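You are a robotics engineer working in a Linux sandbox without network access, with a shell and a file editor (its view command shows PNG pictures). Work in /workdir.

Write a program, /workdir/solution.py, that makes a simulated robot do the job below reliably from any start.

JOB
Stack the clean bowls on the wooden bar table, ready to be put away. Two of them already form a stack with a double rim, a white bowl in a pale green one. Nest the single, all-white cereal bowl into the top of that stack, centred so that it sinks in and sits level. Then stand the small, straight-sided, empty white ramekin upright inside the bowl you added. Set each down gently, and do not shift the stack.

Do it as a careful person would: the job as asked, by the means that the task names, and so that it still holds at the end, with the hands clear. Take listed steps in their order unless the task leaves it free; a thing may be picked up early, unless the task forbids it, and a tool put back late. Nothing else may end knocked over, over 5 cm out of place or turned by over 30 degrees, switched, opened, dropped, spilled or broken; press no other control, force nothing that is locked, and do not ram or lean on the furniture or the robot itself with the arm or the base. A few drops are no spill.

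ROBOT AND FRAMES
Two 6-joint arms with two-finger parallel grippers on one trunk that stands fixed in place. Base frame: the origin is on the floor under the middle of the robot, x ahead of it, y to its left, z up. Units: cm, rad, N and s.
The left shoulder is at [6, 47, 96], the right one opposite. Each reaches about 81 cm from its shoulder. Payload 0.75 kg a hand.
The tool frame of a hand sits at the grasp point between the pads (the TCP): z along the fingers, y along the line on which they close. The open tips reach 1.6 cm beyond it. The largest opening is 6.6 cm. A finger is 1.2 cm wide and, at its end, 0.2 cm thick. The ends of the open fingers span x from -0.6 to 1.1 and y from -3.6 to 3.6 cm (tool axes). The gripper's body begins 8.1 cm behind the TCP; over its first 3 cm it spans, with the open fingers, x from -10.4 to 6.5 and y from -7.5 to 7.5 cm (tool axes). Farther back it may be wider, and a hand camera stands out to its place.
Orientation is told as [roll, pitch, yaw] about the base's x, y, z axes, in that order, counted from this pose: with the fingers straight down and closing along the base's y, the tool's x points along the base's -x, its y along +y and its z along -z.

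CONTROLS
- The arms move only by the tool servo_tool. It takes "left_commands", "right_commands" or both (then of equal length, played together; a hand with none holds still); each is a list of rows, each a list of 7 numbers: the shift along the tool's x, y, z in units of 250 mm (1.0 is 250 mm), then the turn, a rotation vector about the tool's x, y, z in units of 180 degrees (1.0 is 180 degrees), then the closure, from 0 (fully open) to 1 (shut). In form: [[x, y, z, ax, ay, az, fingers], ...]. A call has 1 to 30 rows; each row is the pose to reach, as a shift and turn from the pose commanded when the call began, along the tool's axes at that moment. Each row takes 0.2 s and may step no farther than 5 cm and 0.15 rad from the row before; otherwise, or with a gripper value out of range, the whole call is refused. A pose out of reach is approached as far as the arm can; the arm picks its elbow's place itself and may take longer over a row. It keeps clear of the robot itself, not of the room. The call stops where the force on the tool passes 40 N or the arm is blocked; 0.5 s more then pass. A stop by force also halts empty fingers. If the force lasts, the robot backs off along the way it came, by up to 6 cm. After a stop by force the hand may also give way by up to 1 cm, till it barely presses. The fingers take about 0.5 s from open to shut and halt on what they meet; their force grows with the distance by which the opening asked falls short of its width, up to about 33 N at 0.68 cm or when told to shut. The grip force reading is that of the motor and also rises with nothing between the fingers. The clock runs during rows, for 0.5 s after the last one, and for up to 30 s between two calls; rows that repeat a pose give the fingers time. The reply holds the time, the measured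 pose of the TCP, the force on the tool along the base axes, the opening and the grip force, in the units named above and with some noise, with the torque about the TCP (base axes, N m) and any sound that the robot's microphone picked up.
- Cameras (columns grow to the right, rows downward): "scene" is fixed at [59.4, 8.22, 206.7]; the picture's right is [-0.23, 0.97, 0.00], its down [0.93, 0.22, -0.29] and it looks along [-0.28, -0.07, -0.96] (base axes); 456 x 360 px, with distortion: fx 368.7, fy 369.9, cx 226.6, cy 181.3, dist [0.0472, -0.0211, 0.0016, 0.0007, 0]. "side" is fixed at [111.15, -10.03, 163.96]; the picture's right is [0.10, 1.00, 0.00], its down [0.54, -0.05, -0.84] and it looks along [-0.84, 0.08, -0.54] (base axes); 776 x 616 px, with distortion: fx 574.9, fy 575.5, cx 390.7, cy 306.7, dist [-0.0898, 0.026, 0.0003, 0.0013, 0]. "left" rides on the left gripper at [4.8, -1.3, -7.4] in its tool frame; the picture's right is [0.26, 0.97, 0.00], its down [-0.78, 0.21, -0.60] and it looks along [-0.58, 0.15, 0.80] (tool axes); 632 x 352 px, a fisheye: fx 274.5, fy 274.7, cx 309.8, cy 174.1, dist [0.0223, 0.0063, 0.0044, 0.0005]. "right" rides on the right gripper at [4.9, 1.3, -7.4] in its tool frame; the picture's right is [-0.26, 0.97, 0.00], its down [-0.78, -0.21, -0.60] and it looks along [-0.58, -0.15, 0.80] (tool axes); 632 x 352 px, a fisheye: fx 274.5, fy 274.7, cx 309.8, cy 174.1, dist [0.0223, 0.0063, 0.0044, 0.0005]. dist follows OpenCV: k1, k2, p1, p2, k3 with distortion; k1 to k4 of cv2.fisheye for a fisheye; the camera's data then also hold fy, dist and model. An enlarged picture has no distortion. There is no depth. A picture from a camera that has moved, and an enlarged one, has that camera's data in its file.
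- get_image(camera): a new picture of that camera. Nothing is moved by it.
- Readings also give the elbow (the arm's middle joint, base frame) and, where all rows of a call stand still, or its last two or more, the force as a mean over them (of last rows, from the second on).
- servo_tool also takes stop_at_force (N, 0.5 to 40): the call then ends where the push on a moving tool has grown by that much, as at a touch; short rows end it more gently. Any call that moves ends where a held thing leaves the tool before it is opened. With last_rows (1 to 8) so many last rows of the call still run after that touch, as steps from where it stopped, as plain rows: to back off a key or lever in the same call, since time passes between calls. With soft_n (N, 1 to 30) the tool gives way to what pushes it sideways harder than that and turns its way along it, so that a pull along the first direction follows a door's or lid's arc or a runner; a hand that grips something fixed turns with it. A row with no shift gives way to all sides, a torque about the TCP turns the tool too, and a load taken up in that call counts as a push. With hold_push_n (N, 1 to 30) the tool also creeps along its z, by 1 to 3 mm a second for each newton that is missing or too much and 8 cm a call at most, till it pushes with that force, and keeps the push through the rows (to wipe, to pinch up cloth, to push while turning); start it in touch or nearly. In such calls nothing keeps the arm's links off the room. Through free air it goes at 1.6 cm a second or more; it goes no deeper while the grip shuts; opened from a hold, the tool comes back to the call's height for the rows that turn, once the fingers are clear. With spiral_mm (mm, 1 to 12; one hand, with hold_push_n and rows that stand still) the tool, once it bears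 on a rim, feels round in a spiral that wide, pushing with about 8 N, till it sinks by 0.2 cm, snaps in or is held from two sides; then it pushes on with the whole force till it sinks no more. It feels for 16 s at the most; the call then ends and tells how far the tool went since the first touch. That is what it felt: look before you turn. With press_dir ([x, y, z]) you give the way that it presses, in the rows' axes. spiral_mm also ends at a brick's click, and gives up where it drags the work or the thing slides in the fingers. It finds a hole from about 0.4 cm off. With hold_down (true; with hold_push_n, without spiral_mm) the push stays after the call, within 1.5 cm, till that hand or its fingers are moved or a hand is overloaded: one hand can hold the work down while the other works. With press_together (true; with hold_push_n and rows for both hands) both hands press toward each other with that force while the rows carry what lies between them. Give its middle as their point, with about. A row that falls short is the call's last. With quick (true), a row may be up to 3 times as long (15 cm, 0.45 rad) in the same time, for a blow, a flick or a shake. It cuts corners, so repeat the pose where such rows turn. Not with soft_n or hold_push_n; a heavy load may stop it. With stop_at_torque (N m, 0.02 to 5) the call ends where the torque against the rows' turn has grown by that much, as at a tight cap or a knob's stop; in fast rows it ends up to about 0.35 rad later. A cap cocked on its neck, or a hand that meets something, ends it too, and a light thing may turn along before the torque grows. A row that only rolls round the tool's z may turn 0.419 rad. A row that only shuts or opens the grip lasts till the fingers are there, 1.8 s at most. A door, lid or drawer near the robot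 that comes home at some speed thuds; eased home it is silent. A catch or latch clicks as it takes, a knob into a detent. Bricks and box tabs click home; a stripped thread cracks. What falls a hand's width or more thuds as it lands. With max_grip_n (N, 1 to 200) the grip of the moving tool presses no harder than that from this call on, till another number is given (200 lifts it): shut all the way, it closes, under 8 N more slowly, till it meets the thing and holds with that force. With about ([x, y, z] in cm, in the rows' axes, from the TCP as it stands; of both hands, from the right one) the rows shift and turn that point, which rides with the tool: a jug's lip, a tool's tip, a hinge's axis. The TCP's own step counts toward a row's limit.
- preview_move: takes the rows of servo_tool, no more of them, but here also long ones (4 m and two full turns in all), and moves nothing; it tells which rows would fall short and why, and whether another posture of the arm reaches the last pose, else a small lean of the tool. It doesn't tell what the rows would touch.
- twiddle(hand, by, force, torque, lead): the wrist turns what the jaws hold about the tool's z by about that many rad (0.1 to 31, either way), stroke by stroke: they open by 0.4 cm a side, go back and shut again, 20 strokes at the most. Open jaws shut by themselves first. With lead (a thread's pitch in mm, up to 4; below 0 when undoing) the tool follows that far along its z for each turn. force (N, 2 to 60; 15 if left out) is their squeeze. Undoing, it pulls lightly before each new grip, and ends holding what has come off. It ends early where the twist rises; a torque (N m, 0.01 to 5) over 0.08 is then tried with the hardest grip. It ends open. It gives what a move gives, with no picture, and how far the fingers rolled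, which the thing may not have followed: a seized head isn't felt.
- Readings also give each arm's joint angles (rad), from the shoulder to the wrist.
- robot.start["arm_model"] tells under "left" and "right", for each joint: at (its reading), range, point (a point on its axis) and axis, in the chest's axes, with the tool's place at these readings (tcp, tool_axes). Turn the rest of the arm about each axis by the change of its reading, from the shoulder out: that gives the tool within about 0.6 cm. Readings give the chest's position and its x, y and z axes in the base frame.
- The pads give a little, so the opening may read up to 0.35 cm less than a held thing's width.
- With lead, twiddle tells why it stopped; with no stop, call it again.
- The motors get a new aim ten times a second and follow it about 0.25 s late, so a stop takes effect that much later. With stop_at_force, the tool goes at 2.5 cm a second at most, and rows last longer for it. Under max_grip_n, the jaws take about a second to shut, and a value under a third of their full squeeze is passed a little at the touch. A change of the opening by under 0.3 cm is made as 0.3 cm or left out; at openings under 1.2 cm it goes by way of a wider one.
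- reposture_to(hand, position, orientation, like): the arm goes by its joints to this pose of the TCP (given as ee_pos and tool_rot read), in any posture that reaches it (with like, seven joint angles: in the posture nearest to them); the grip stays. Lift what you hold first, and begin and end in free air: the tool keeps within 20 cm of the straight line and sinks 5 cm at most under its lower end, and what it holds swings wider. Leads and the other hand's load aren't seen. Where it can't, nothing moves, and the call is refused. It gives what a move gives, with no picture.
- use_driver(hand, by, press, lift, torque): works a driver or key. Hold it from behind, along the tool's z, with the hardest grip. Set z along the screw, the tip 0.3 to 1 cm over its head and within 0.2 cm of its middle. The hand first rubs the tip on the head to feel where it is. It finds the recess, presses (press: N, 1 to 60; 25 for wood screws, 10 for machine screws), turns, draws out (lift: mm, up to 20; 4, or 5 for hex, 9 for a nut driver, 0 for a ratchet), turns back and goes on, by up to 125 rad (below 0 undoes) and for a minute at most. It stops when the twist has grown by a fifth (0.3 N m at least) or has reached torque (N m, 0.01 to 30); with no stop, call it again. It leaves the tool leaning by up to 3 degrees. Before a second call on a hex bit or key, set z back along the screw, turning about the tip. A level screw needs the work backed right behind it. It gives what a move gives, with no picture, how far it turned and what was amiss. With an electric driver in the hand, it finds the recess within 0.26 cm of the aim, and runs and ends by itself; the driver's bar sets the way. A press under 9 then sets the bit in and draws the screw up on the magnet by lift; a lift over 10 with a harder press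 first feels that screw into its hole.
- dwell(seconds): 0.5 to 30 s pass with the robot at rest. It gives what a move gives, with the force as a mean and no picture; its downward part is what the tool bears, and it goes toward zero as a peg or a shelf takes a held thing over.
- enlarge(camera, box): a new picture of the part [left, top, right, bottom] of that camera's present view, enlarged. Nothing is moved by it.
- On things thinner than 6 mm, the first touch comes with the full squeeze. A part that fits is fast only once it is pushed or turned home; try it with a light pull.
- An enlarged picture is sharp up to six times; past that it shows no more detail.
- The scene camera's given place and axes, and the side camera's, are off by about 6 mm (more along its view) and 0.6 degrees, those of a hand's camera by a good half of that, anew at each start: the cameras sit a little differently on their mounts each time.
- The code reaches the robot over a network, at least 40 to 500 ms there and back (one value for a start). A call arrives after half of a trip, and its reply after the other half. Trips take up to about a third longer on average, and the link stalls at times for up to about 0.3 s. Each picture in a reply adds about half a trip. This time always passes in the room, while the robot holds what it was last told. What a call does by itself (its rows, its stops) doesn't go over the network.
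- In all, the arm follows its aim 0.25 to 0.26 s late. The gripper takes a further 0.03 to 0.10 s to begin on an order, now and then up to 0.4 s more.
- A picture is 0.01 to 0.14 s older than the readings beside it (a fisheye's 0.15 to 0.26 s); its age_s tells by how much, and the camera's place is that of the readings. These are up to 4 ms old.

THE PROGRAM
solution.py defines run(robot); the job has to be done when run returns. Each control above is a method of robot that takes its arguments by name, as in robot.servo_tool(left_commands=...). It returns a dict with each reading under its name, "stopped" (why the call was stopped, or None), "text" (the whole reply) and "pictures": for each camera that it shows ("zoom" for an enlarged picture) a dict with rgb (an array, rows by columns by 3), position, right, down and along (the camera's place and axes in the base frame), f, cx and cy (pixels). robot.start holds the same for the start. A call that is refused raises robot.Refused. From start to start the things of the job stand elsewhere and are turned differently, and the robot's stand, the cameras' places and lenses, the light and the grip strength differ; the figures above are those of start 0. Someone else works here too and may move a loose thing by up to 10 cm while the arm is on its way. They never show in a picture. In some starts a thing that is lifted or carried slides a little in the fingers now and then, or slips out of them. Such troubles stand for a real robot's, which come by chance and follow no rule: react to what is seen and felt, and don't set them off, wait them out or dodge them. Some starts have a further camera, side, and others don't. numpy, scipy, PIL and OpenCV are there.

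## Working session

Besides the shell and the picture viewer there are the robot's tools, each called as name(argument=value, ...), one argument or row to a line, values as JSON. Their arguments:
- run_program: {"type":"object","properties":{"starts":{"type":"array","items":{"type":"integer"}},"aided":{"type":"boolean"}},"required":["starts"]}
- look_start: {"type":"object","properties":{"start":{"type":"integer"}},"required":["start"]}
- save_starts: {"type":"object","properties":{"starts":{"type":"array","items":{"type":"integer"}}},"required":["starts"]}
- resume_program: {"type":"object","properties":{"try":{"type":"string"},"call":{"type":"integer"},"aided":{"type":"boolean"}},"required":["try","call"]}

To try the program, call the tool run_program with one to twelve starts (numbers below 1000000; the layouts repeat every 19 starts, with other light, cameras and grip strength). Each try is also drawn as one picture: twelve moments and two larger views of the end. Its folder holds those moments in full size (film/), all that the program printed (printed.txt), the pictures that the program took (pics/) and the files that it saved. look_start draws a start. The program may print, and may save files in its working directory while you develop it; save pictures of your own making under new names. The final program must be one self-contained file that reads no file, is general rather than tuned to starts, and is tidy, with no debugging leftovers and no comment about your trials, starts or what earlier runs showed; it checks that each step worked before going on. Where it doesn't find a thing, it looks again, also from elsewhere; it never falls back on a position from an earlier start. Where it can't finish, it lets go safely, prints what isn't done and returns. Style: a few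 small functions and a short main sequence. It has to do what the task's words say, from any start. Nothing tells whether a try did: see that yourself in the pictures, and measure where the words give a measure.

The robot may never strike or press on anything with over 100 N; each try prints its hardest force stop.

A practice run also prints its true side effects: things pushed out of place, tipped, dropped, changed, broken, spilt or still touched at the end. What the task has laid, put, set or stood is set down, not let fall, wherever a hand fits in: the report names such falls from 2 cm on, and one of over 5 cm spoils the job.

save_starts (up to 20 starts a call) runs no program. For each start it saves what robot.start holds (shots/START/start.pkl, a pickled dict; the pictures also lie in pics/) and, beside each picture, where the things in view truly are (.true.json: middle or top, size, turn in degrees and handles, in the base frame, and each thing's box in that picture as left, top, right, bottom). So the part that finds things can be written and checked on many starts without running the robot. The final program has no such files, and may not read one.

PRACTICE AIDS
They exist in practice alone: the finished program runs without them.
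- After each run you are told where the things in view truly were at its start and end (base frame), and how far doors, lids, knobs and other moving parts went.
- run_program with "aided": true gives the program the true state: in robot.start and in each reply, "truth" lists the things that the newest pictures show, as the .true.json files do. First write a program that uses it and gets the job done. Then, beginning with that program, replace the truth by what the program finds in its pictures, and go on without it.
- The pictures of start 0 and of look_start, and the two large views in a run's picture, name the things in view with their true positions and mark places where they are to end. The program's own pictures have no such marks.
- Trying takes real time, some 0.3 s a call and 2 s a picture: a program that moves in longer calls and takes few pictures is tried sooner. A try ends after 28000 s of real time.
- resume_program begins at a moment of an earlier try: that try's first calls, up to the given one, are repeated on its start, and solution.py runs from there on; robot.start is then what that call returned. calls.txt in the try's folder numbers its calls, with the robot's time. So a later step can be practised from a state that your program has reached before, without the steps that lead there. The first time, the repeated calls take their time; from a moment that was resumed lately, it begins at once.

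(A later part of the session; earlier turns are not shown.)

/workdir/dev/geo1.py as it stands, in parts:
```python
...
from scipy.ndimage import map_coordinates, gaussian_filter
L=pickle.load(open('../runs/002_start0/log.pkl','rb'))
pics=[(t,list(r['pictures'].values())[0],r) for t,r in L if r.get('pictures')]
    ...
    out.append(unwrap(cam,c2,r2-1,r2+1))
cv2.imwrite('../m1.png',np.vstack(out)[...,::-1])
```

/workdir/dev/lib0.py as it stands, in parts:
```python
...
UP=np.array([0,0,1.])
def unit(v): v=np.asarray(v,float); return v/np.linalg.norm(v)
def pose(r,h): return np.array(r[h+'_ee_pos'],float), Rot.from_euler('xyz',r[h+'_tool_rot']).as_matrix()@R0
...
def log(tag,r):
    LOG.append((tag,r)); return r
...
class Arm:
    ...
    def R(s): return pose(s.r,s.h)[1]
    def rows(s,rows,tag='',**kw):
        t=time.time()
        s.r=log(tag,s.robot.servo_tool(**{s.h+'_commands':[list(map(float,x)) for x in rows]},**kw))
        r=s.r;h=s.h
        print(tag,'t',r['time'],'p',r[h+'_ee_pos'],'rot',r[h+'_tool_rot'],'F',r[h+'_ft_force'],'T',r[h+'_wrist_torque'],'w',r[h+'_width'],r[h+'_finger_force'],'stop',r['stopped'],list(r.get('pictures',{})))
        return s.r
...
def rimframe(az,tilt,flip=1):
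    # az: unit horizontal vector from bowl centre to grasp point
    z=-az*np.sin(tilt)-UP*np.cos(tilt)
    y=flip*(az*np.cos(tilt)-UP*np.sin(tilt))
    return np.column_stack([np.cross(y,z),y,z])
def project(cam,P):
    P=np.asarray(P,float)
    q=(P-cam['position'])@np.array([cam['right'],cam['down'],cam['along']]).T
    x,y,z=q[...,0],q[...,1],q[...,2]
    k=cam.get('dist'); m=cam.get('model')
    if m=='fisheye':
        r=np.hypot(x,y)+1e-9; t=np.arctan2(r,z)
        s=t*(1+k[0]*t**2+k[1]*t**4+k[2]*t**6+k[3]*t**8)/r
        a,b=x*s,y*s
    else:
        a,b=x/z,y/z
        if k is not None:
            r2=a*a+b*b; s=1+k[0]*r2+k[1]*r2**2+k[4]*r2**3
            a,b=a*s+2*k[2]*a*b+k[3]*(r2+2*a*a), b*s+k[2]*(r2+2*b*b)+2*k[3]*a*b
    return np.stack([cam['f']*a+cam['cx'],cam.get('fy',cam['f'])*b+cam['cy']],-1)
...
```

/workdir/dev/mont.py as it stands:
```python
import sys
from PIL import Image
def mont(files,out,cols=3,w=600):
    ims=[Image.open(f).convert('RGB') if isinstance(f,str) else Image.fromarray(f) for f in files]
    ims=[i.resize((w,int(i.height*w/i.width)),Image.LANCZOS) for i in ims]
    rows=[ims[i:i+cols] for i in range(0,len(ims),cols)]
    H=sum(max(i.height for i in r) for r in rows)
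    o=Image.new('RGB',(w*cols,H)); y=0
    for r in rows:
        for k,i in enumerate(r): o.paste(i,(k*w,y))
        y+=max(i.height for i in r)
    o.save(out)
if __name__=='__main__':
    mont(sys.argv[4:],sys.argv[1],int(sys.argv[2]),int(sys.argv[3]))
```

View /workdir/m1.png

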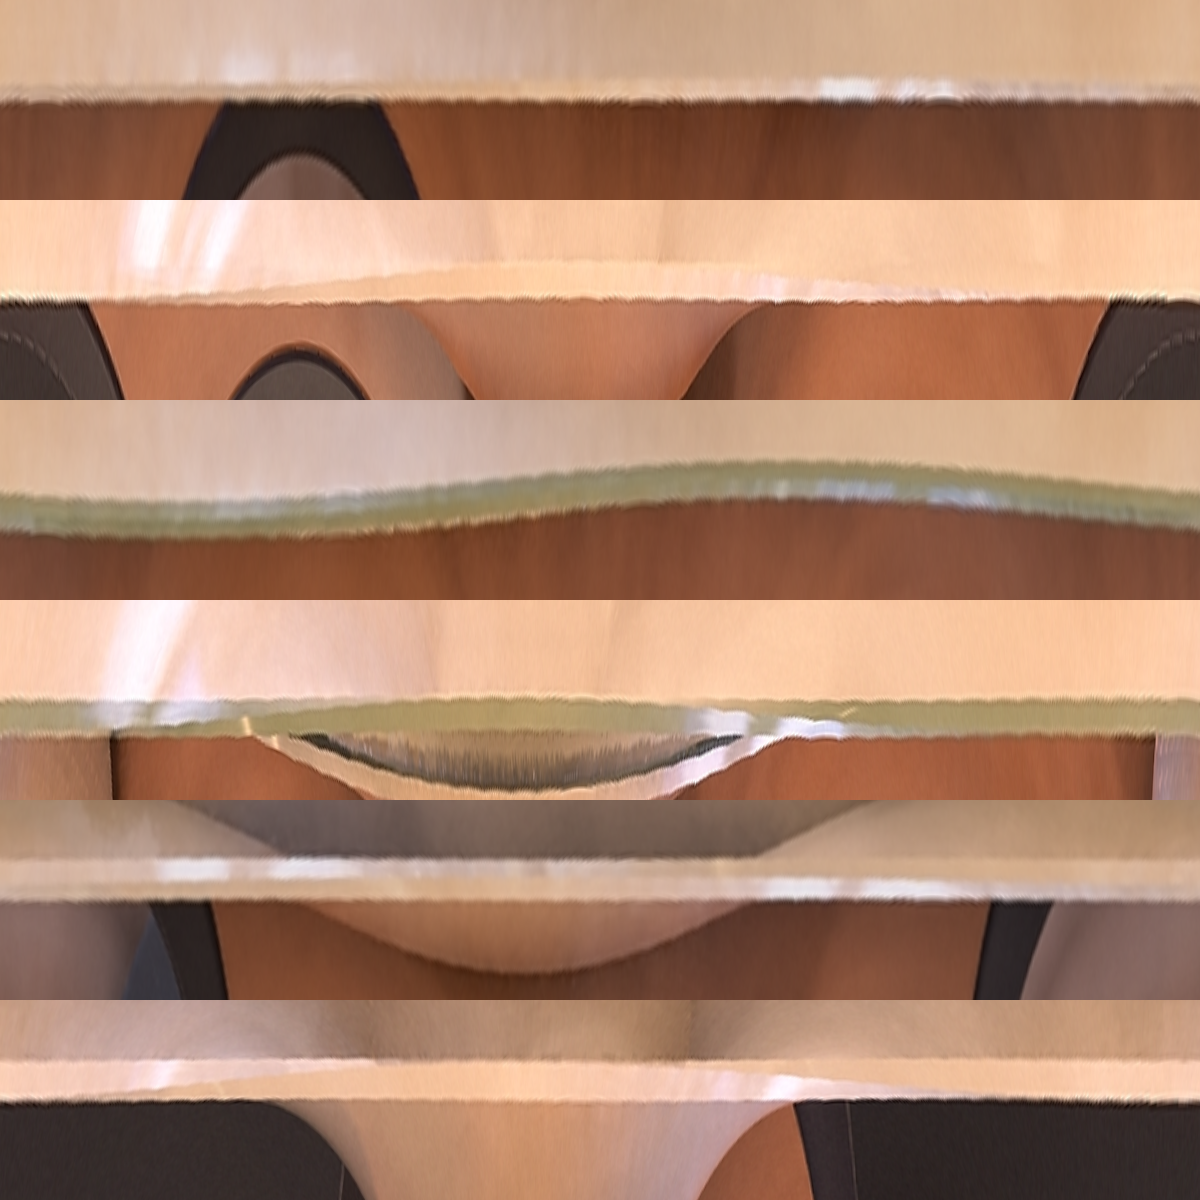

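```bash
cd /workdir/dev; cat > cal.py <<'EOF'
from lib0 import *
from scipy.optimize import least_squares
from scipy.ndimage import map_coordinates, gaussian_filter
def circ(c,n,r,a):
    n=unit(n); u=unit(np.cross(n,[0,1,0.])); v=np.cross(n,u)
    return c+r*(np.cos(a)[:,None]*u+np.sin(a)[:,None]*v)
def moved(cam,x,about):
    Q=Rot.from_rotvec(x[3:]).as_matrix(); c=dict(cam)
    c['position']=about+Q@(cam['position']-about)+x[:3]
    for k in('right','down','along'): c[k]=Q@cam[k]
    return c
A=np.linspace(0,2*np.pi,120,endpoint=False)
def edges(cam,g,P,P2,rng):
    u=project(cam,P); t=np.roll(u,-1,0)-np.roll(u,1,0); n=np.c_[t[:,1],-t[:,0]]; n/=np.linalg.norm(n,axis=1)[:,None]
    n*=np.sign(((project(cam,P2)-u)*n).sum(1))[:,None]
    s=np.arange(-rng,rng+.01,.25); q=u[:,None]+s[None,:,None]*n[:,None]
    v=map_coordinates(g,[q[...,1],q[...,0]],order=1,cval=np.nan)
    d=-np.gradient(v,axis=1)*4
    d[~np.isfinite(d)]=0
    inner=map_coordinates(g,[q[...,1]-2*n[:,None,1],q[...,0]-2*n[:,None,0]],order=1)
    d[inner<100]=0
    k=d.argmax(1); ok=(d.max(1)>3)&(k>0)&(k<len(s)-1)
    return u+s[k][:,None]*n,n,ok
def calib(cam,tcp,circles):
    g=gaussian_filter(cam['rgb'].astype(float)@[.5,.25,.25],.8)
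    best=None
    # coarse search over rotations
    gy,gx=np.gradient(gaussian_filter(g,2))
    rs=np.radians(np.arange(-7,7.1,1))
    for a in rs:
      for b in rs:
        for c in rs[::2]:
            x=np.array([0,0,0,a,b,c]); cm=moved(cam,x,tcp); sc=0
            for (cc,r) in circles:
                u=project(cm,circ(cc,UP,r,A[::3])); t=np.roll(u,-1,0)-np.roll(u,1,0); n=np.c_[t[:,1],-t[:,0]]; n/=np.linalg.norm(n,axis=1)[:,None]
                n*=np.sign(((u-u.mean(0))*n).sum(1))[:,None]
                sc+=np.clip(-(map_coordinates(gx,u.T[::-1],order=1)*n[:,0]+map_coordinates(gy,u.T[::-1],order=1)*n[:,1]),0,10).sum()
            if best is None or sc>best[0]: best=(sc,x)
    x=best[1]
    for rng in(10,7,5,3,2,2):
        cm=moved(cam,x,tcp); E=[(circ(c,UP,r,A),)+edges(cm,g,circ(c,UP,r,A),circ(c,UP,r+.1,A),rng) for c,r in circles]
        def f(x):
            cm=moved(cam,x,tcp)
            return np.concatenate([((project(cm,P)-q)*n).sum(1)[ok] for P,q,n,ok in E]+[x[:3]*.3,x[3:]*3])
        s=least_squares(f,x,loss='cauchy',f_scale=rng/5); x=s.x
    return x,np.median(abs(s.fun)),[int(e[3].sum()) for e in E]
def draw(cam,circles,im=None,col=(0,255,0)):
    im=cam['rgb'].copy() if im is None else im
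    for cr in circles:
        n=cr[2] if len(cr)>2 else UP
        for u in project(cam,circ(cr[0],n,cr[1],A[::2])): cv2.circle(im,(int(u[0]*16),int(u[1]*16)),12,col,-1,cv2.LINE_AA,4)
    return im
if __name__=='__main__':
    from mont import mont
    L=pickle.load(open('../runs/002_start0/log.pkl','rb'))
    C=[(np.array([45,-3,106.2]),7.35),(np.array([51,17,107.1]),6.98),(np.array([33.8,18.4,104.25]),4.29)]
    out=[];last=None
    for t,r in L:
        if 'left_ee_pos' in r: last=r
        if t=='img' and len(out)<4:
            cam=r['pictures']['left']; p,R=pose(last,'left')
            x,res,n=calib(cam,p,C)
            print(p,'dp',x[:3],'drot',np.degrees(x[3:]),'in tool',R.T@x[:3],np.degrees(R.T@x[3:]),round(res,2),n)
            out.append(draw(moved(cam,x,p),C))
    mont(out,'../m1.png',2,632)
EOF
python3 cal.py
```

```text
[ 34.69  24.91 121.78] dp [-1.22 -0.71  0.6 ] drot [-5.54 -0.8   0.77] in tool [ 1.39 -0.13 -0.62] [ 4.87  2.02 -2.03] 0.24 [31, 93, 119]
[ 37.99   6.22 114.32] dp [-1.12 -0.69  0.78] drot [-5.62  1.45  1.15] in tool [ 1.31 -0.26 -0.75] [ 3.52  3.43 -3.3 ] 0.27 [86, 106, 54]
[ 39.21   4.01 109.72] dp [-0.72 -0.4   0.62] drot [-6.36  1.4  -0.1 ] in tool [ 0.81 -0.2  -0.59] [ 4.18  4.37 -2.4 ] 0.29 [76, 27, 21]
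[ 40.74   2.51 105.97] dp [-0.34 -0.37  0.12] drot [7.69 9.08 1.53] in tool [ 0.5  -0.13 -0.06] [-11.65   1.35  -2.53] 0.37 [37, 9, 30]
```

View /workdir/m1.png

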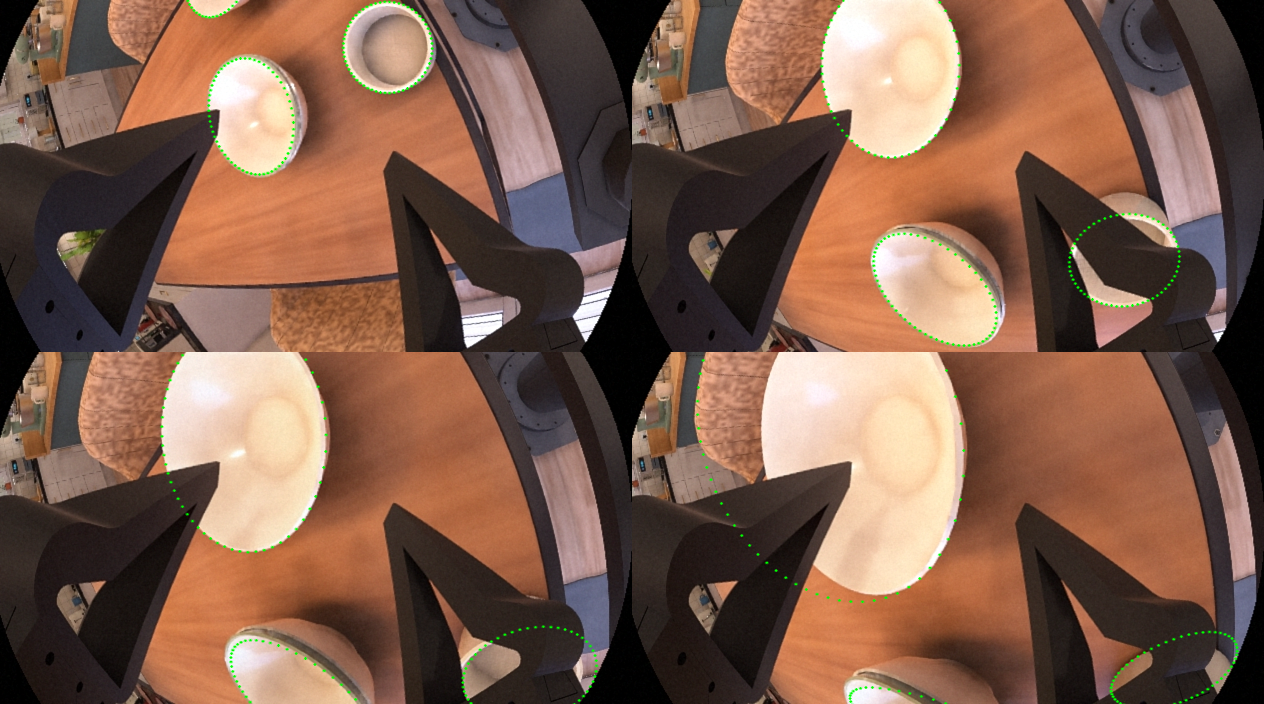

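```bash
cd /workdir/dev; cat > tips0.py <<'EOF'
from lib0 import *
from mont import mont
out=[]
for i in (0,1,2,4,7,9,12,15):
    s=pickle.load(open(f'../shots/{i}/start.pkl','rb'))
    cam=s['pictures']['left']; p,R=pose(s,'left')
    print(i,R.T@(cam['position']-p),R.T@cam['along'],cam['f'],cam['cx'],cam['cy'],cam['dist'],cam['rgb'].shape)
    im=cv2.resize((255*(cam['rgb'][70:230,170:450]/255.)**.7).astype(np.uint8),None,fx=3,fy=3,interpolation=cv2.INTER_CUBIC)
    for x in(-.6,.6):
        for y in(-3.3,3.3):
            u=(project(cam,p+R@[x,y,1.6])-[170,70]+.5)*3
            cv2.circle(im,(int(u[0]),int(u[1])),3,(0,255,0),-1)
    out.append(im)
mont(out,'../m1.png',3,600)
EOF
python3 tips0.py
```

```text
0 [ 4.8  -1.27 -7.38] [-0.58  0.15  0.8 ] 274.5 309.8 174.1 [0.02 0.01 0.   0.  ] (352, 632, 3)
1 [ 4.84 -1.25 -7.43] [-0.58  0.15  0.8 ] 274.5 309.8 174.1 [0.02 0.01 0.   0.  ] (352, 632, 3)
2 [ 4.91 -1.27 -7.41] [-0.58  0.15  0.8 ] 274.5 309.8 174.1 [0.02 0.01 0.   0.  ] (352, 632, 3)
4 [ 4.8  -1.31 -7.43] [-0.58  0.15  0.8 ] 274.5 309.8 174.1 [0.02 0.01 0.   0.  ] (352, 632, 3)
7 [ 4.86 -1.23 -7.43] [-0.58  0.15  0.8 ] 274.5 309.8 174.1 [0.02 0.01 0.   0.  ] (352, 632, 3)
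9 [ 4.88 -1.28 -7.4 ] [-0.58  0.15  0.8 ] 274.5 309.8 174.1 [0.02 0.01 0.   0.  ] (352, 632, 3)
12 [ 4.84 -1.25 -7.43] [-0.58  0.15  0.8 ] 274.5 309.8 174.1 [0.02 0.01 0.   0.  ] (352, 632, 3)
15 [ 4.89 -1.27 -7.43] [-0.58  0.15  0.8 ] 274.5 309.8 174.1 [0.02 0.01 0.   0.  ] (352, 632, 3)
```

View /workdir/m1.png

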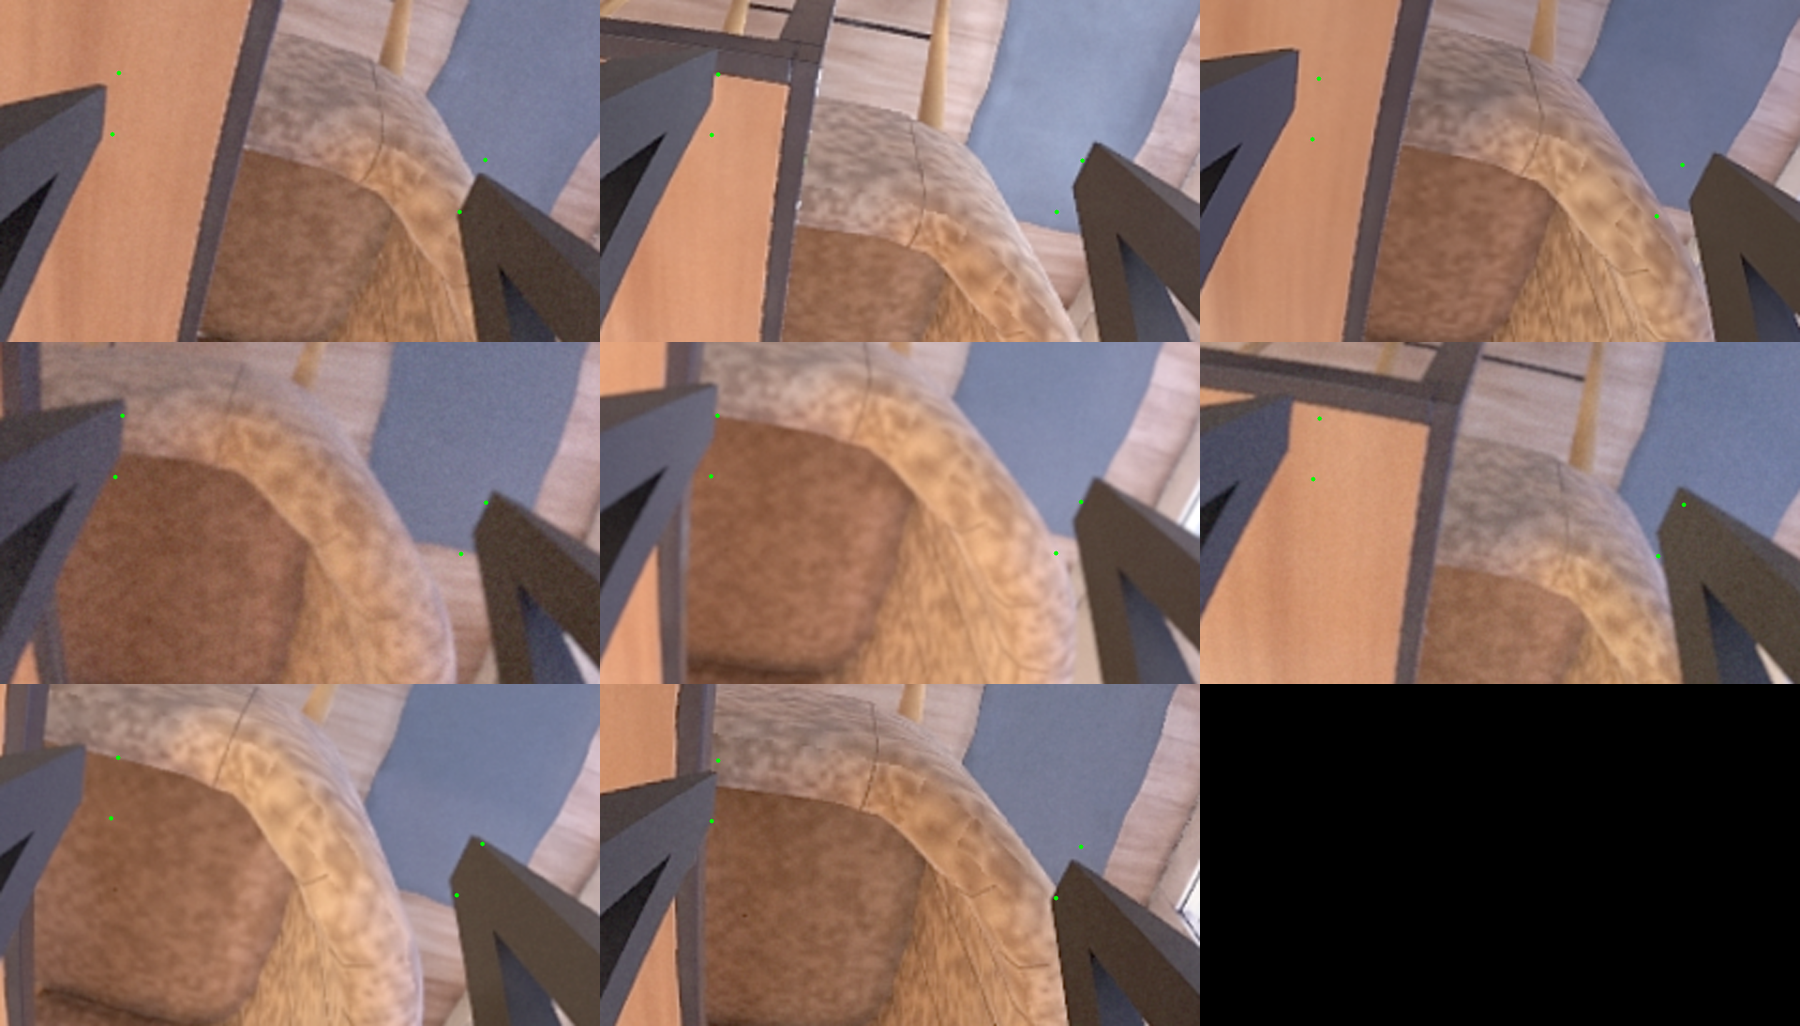

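```bash
cd /workdir/dev; cat > tips1.py <<'EOF'
from lib0 import *
from mont import mont
from scipy.optimize import least_squares
from scipy.ndimage import map_coordinates, gaussian_filter
D=[]
for i in range(19):
    s=pickle.load(open(f'../shots/{i}/start.pkl','rb'))
    for h in('left','right'):
        cam=dict(s['pictures'][h]); p,R=pose(s,h)
        cam['position']=R.T@(cam['position']-p)
        for k in('right','down','along'): cam[k]=R.T@cam[k]
        g=np.log(gaussian_filter(cam['rgb'].astype(float)@[.6,.3,.1],.8)+30)
        D.append((cam,g))
def model(m):
    xa,xb,y0,xc,xd,yd=m
    P=[];Q=[]
    for sg in(-1,1):
        A=np.array([xa,sg*y0,1.6]);B=np.array([xb,sg*y0,1.6]);B2=np.array([xb,sg*(y0+.2),1.6]);C=np.array([xc,sg*y0,-1.4]);Dd=np.array([xd,sg*yd,-1.4])
        mid=(A+B+C+Dd)/4
        for a,b,n in((A,B,8),(A,C,14),(B2,Dd,14)):
            t=np.linspace(.15,.85,n)[:,None]; pts=a+t*(b-a); P.append(pts); Q.append(np.stack([pts+.01*(b-a),np.tile(mid,(n,1))],1))
    return np.vstack(P),np.vstack(Q)
def normals(cam,P,Q):
    u=project(cam,P); t=project(cam,Q[:,0])-u; n=np.c_[t[:,1],-t[:,0]]; n/=np.linalg.norm(n,axis=1)[:,None]
    n*=-np.sign(((project(cam,Q[:,1])-u)*n).sum(1))[:,None]; return u,n
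m=np.array([.5,-.5,3.4,1.1,-1.1,5.0])
T=np.zeros((len(D),3))
P,Q=model(m)
G=np.stack(np.meshgrid(*[np.arange(-.9,.91,.1)]*3),-1).reshape(-1,3)
for k,(cam,g) in enumerate(D):
    u,n=normals(cam,P,Q); gy,gx=np.gradient(gaussian_filter(g,2))
    U=project(cam,P[None]-G[:,None])
    sc=np.clip(map_coordinates(gx,[U[...,1],U[...,0]],order=1)*n[:,0]+map_coordinates(gy,[U[...,1],U[...,0]],order=1)*n[:,1],-.05,.05).mean(1)
    T[k]=G[sc.argmax()]
for rng in(8,6,4,3,2):
    P,Q=model(m);E=[]
    for k,(cam,g) in enumerate(D):
        u,n=normals(cam,P-T[k],Q-T[k]); s=np.arange(-rng,rng+.01,.2); q=u[:,None]+s[None,:,None]*n[:,None]
        d=np.gradient(map_coordinates(g,[q[...,1],q[...,0]],order=3,prefilter=False),axis=1); j=d.argmax(1)
        E.append((u+s[j][:,None]*n,n,(d.max(1)>.005)))
    def f(x):
        P,_=model(x[:6]);T=x[6:].reshape(-1,3)
        return np.concatenate([((project(cam,P-t)-q)*n).sum(1)*ok for (cam,g),t,(q,n,ok) in zip(D,T,E)]+[T.ravel()*.5,T.mean(0)*100])
    s=least_squares(f,np.r_[m,T.ravel()],loss='soft_l1',f_scale=.5,max_nfev=15); m=s.x[:6];T=s.x[6:].reshape(-1,3)
    print(m,np.median(abs(s.fun)),T.std(0),T.mean(0),abs(T).max(0))
out=[]
P,Q=model(m)
for k in(0,2,3,18,24,31):
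    cam=D[k][0]
    im=cv2.resize((255*(cam['rgb'][70:270,130:490]/255.)**.7).astype(np.uint8),None,fx=3,fy=3,interpolation=cv2.INTER_CUBIC)
    for u in (project(cam,P-T[k])-[130,70]+.5)*3: cv2.circle(im,(int(u[0]),int(u[1])),2,(0,255,0),-1)
    out.append(im)
mont(out,'../m1.png',3,600)
EOF
time python3 tips1.py
cat > reach.py <<'EOF'
from lib0 import *
from scipy.optimize import least_squares
s=pickle.load(open('../shots/0/start.pkl','rb')); M=s['arm_model']['left']
def fk(q):
    p=np.array(M['tcp']); R=np.array(M['tool_axes']).T
    for j in range(6,-1,-1):
        Q=Rot.from_rotvec(np.array(M['axis'][j])*(q[j]-M['at'][j])).as_matrix(); o=np.array(M['point'][j])
        p=o+Q@(p-o); R=Q@R
    return p+[0,0,96],R
def ik(p,R,q0):
    f=lambda q:np.r_[fk(q)[0]-p,20*Rot.from_matrix(fk(q)[1]@R.T).as_rotvec(),q[2]]
    s=least_squares(f,q0); return s.x,s.cost
SH=np.array([6,47,96.])
def frame(c,r,tilt,lean,turn=None):
    tilt,lean=np.radians([tilt,lean])
    if turn is None: turn=np.arctan2(20*np.sin(lean),r+20*np.cos(lean)*np.sin(tilt))
    else: turn=np.radians(turn)
    az=Rot.from_rotvec(UP*turn).apply(unit((SH-c)*[1,1,0]))
    R=rimframe(az,tilt)@Rot.from_rotvec([0,lean,0]).as_matrix()
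    return c+az*r,R
for c,r,t,l,tn in [([45,-13,106.5],7.2,45,0,None),([51,7,114.5],7.2,25,0,None),([51,7,108.3],7.2,25,0,None),([32,2,104],4.1,0,40,None),([29,22,104],4.1,0,40,None),([29,22,104],4.1,0,40,60),([29,22,114],4.1,0,40,60),([51,7,113.5],4.1,0,40,None),([51,7,113.5],4.1,0,40,60),([51,7,108],4.1,0,40,60),([51,7,113.5],4.1,0,45,60)]:
    p,R=frame(np.array(c,float),r,t,l,tn); q,cost=ik(p,R,[.6,0,0,1.3,0,1.4,2])
    print(c,t,l,tn,'wrist',round(np.linalg.norm(p-20*R[:,2]-SH),1),np.degrees(q).round(),round(cost,3),'cam dz',(R@[4.8,-1.3,-7.4])[2].round(1))
EOF
python3 reach.py
```

```text
[ 0.42 -0.65  3.39  1.37 -1.48  5.46] 0.46158834454046116 [0.58 0.27 0.52] [-0.07  0.07  0.2 ] [1.12 0.66 1.02]
[ 0.33 -0.79  3.5   1.29 -2.13  6.08] 0.3634967541270233 [0.58 0.25 0.61] [ 0.    0.06 -0.08] [1.21 0.66 1.51]
[ 0.36 -0.75  3.47  1.33 -2.55  6.47] 0.201574882661742 [0.57 0.25 0.64] [ 0.    0.05 -0.  ] [1.21 0.61 1.67]
[ 0.36 -0.77  3.47  1.33 -2.88  6.8 ] 0.15807826064943326 [0.57 0.24 0.65] [0.   0.05 0.  ] [1.22 0.61 1.66]
[ 0.36 -0.8   3.47  1.33 -3.05  6.99] 0.13726903314416672 [0.57 0.24 0.65] [0.   0.05 0.  ] [1.22 0.6  1.65]
[45, -13, 106.5] 45 0 None wrist 55.9 [57. 30. -0. 56.  0. 48. 90.] 0.0 cam dz 6.2
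[51, 7, 114.5] 25 0 None wrist 57.7 [42. 22. -0. 47.  0. 86. 90.] 0.0 cam dz 7.3
[51, 7, 108.3] 25 0 None wrist 54.0 [42. 18.  0. 65.  0. 72. 90.] 0.0 cam dz 7.3
[32, 2, 104] 0 40 None wrist 45.0 [ 60.   6.   0.  95.  17.  41. 153.] 0.0 cam dz 8.8
[29, 22, 104] 0 40 None wrist 31.0 [ 47. -28.   0. 130.  17.  41. 153.] 0.0 cam dz 8.8
[29, 22, 104] 0 40 60 wrist 31.4 [ 40. -27.  -0. 129.  31.  49. 127.] 0.0 cam dz 8.8
[29, 22, 114] 0 40 60 wrist 39.4 [ 40. -28.  -0. 110.  26.  66. 138.] 0.0 cam dz 8.8
[51, 7, 113.5] 0 40 None wrist 57.1 [ 42.  24.  -0.  50.  12.  67. 161.] 0.0 cam dz 8.8
[51, 7, 113.5] 0 40 60 wrist 57.4 [ 38.  25.  -0.  48.  22.  72. 146.] 0.0 cam dz 8.8
[51, 7, 108] 0 40 60 wrist 54.5 [ 38.  23.  -0.  63.  24.  61. 141.] 0.0 cam dz 8.8
[51, 7, 113.5] 0 45 60 wrist 55.9 [ 37.  22.  -0.  57.  26.  64. 142.] 0.0 cam dz 8.6
real	0m15.181s
user	0m20.051s
sys	0m0.400s
```

View /workdir/m1.png

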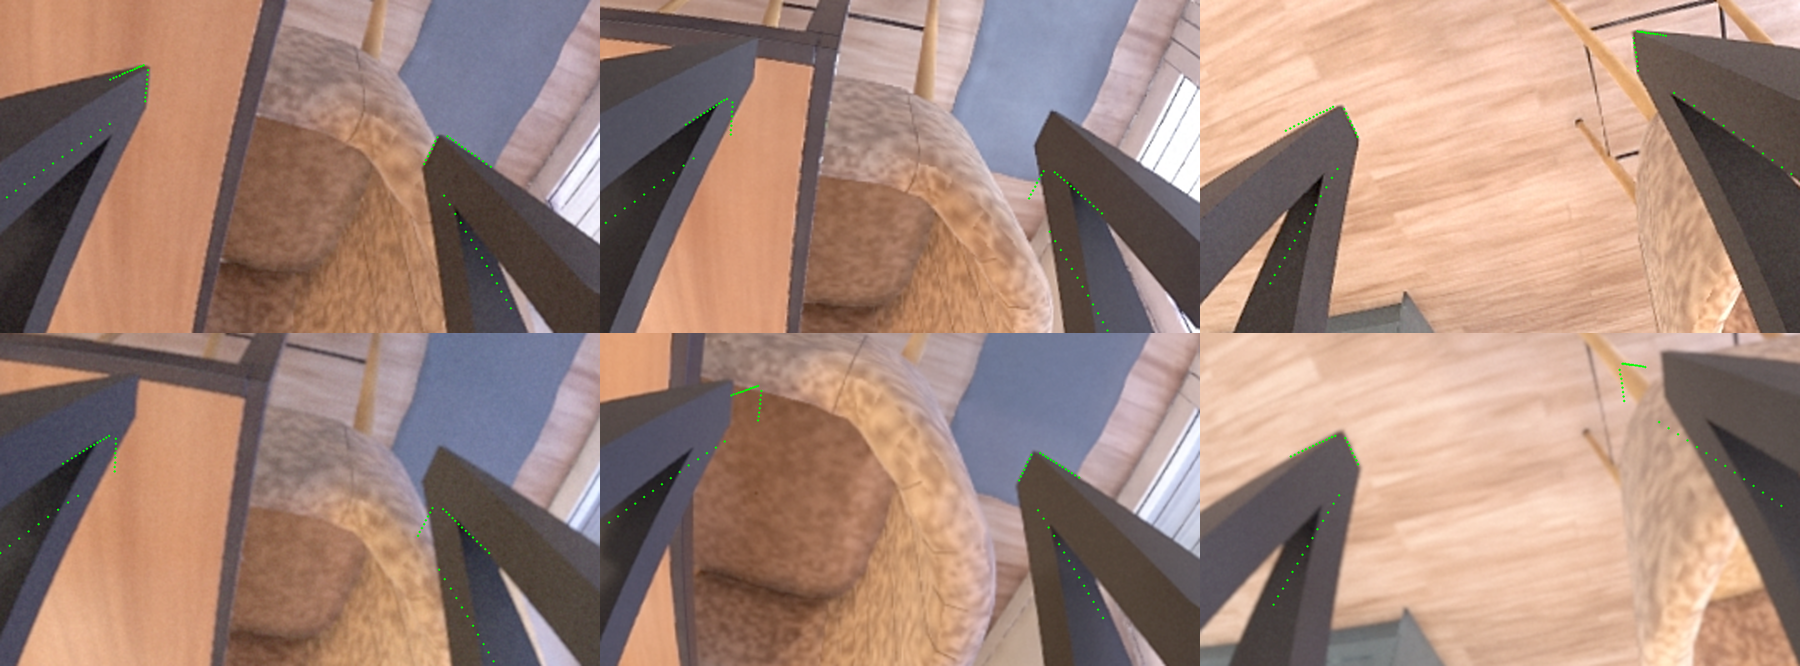

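```bash
cd /workdir/dev; python3 - <<'EOF'
import re
s=open('tips1.py').read()
seed='''
cam0=D[0][0]
def sg_pts(m,t):
    xa,xb,y0,xc,xd,yd=m; o=[]
    for sg in(-1,1):
        o.append([project(cam0,np.array(p)-t) for p in([xa,sg*y0,1.6],[xb,sg*y0,1.6],[xb,sg*(y0+.2),1.6],[xc,sg*y0,-1.4],[xd,sg*yd,-1.4])])
    return o
def ld(p,a,b):
    d=(b-a)/np.linalg.norm(b-a); return d[0]*(p[1]-a[1])-d[1]*(p[0]-a[0])
def f0(x):
    l,r=sg_pts(x[:6],x[6:])
    return np.r_[l[0]-[217.5,124],l[1]-[218.5,110.5],r[0]-[384,172],r[1]-[394,152],ld([180,212],l[0],l[3]),ld([393,250],r[0],r[3]),ld([120,132],l[2],l[4]),ld([480,210],r[2],r[4]),x[6:]*.5,(x[2]-3.4)*30]
m=least_squares(f0,[.5,-.5,3.4,1.1,-1.1,5.0,0,0,0]).x; print(m); m=m[:6]
'''
s=s.replace("m=np.array([.5,-.5,3.4,1.1,-1.1,5.0])",seed)
s=s.replace("for rng in(8,6,4,3,2):","for rng in(4,3,3,2,2):").replace("T.mean(0)*100]","T.mean(0)*100,[(x[2]-3.4)*0]]").replace("max_nfev=15","max_nfev=30")
s=s.replace("    T[k]=G[sc.argmax()]","    T[k]=G[sc.argmax()]")
open('tips1.py','w').write(s)
EOF
time python3 tips1.py
```

```text
[-0.44  0.32  3.4  -1.28  1.01  4.62 -0.    0.14  0.1 ]
[-0.2   0.8   3.36 -0.74  1.46  4.67] 0.3005216893512678 [0.35 0.2  0.39] [ 0.    0.07 -0.  ] [0.85 0.46 0.89]
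[-0.18  0.8   3.37 -0.73  1.46  4.67] 0.32900925134163383 [0.35 0.2  0.39] [0.   0.07 0.  ] [0.9  0.45 0.87]
[-0.18  0.8   3.36 -0.73  1.46  4.67] 0.3524138270160516 [0.35 0.2  0.39] [0.   0.07 0.  ] [0.9  0.45 0.87]
[-0.18  0.8   3.37 -0.73  1.46  4.67] 0.35843337036812545 [0.35 0.2  0.39] [0.   0.07 0.  ] [0.9  0.45 0.87]
[-0.18  0.8   3.36 -0.73  1.46  4.67] 0.35364541827904733 [0.35 0.2  0.39] [0.   0.07 0.  ] [0.9  0.45 0.87]
real	0m10.679s
user	0m14.639s
sys	0m0.212s
```

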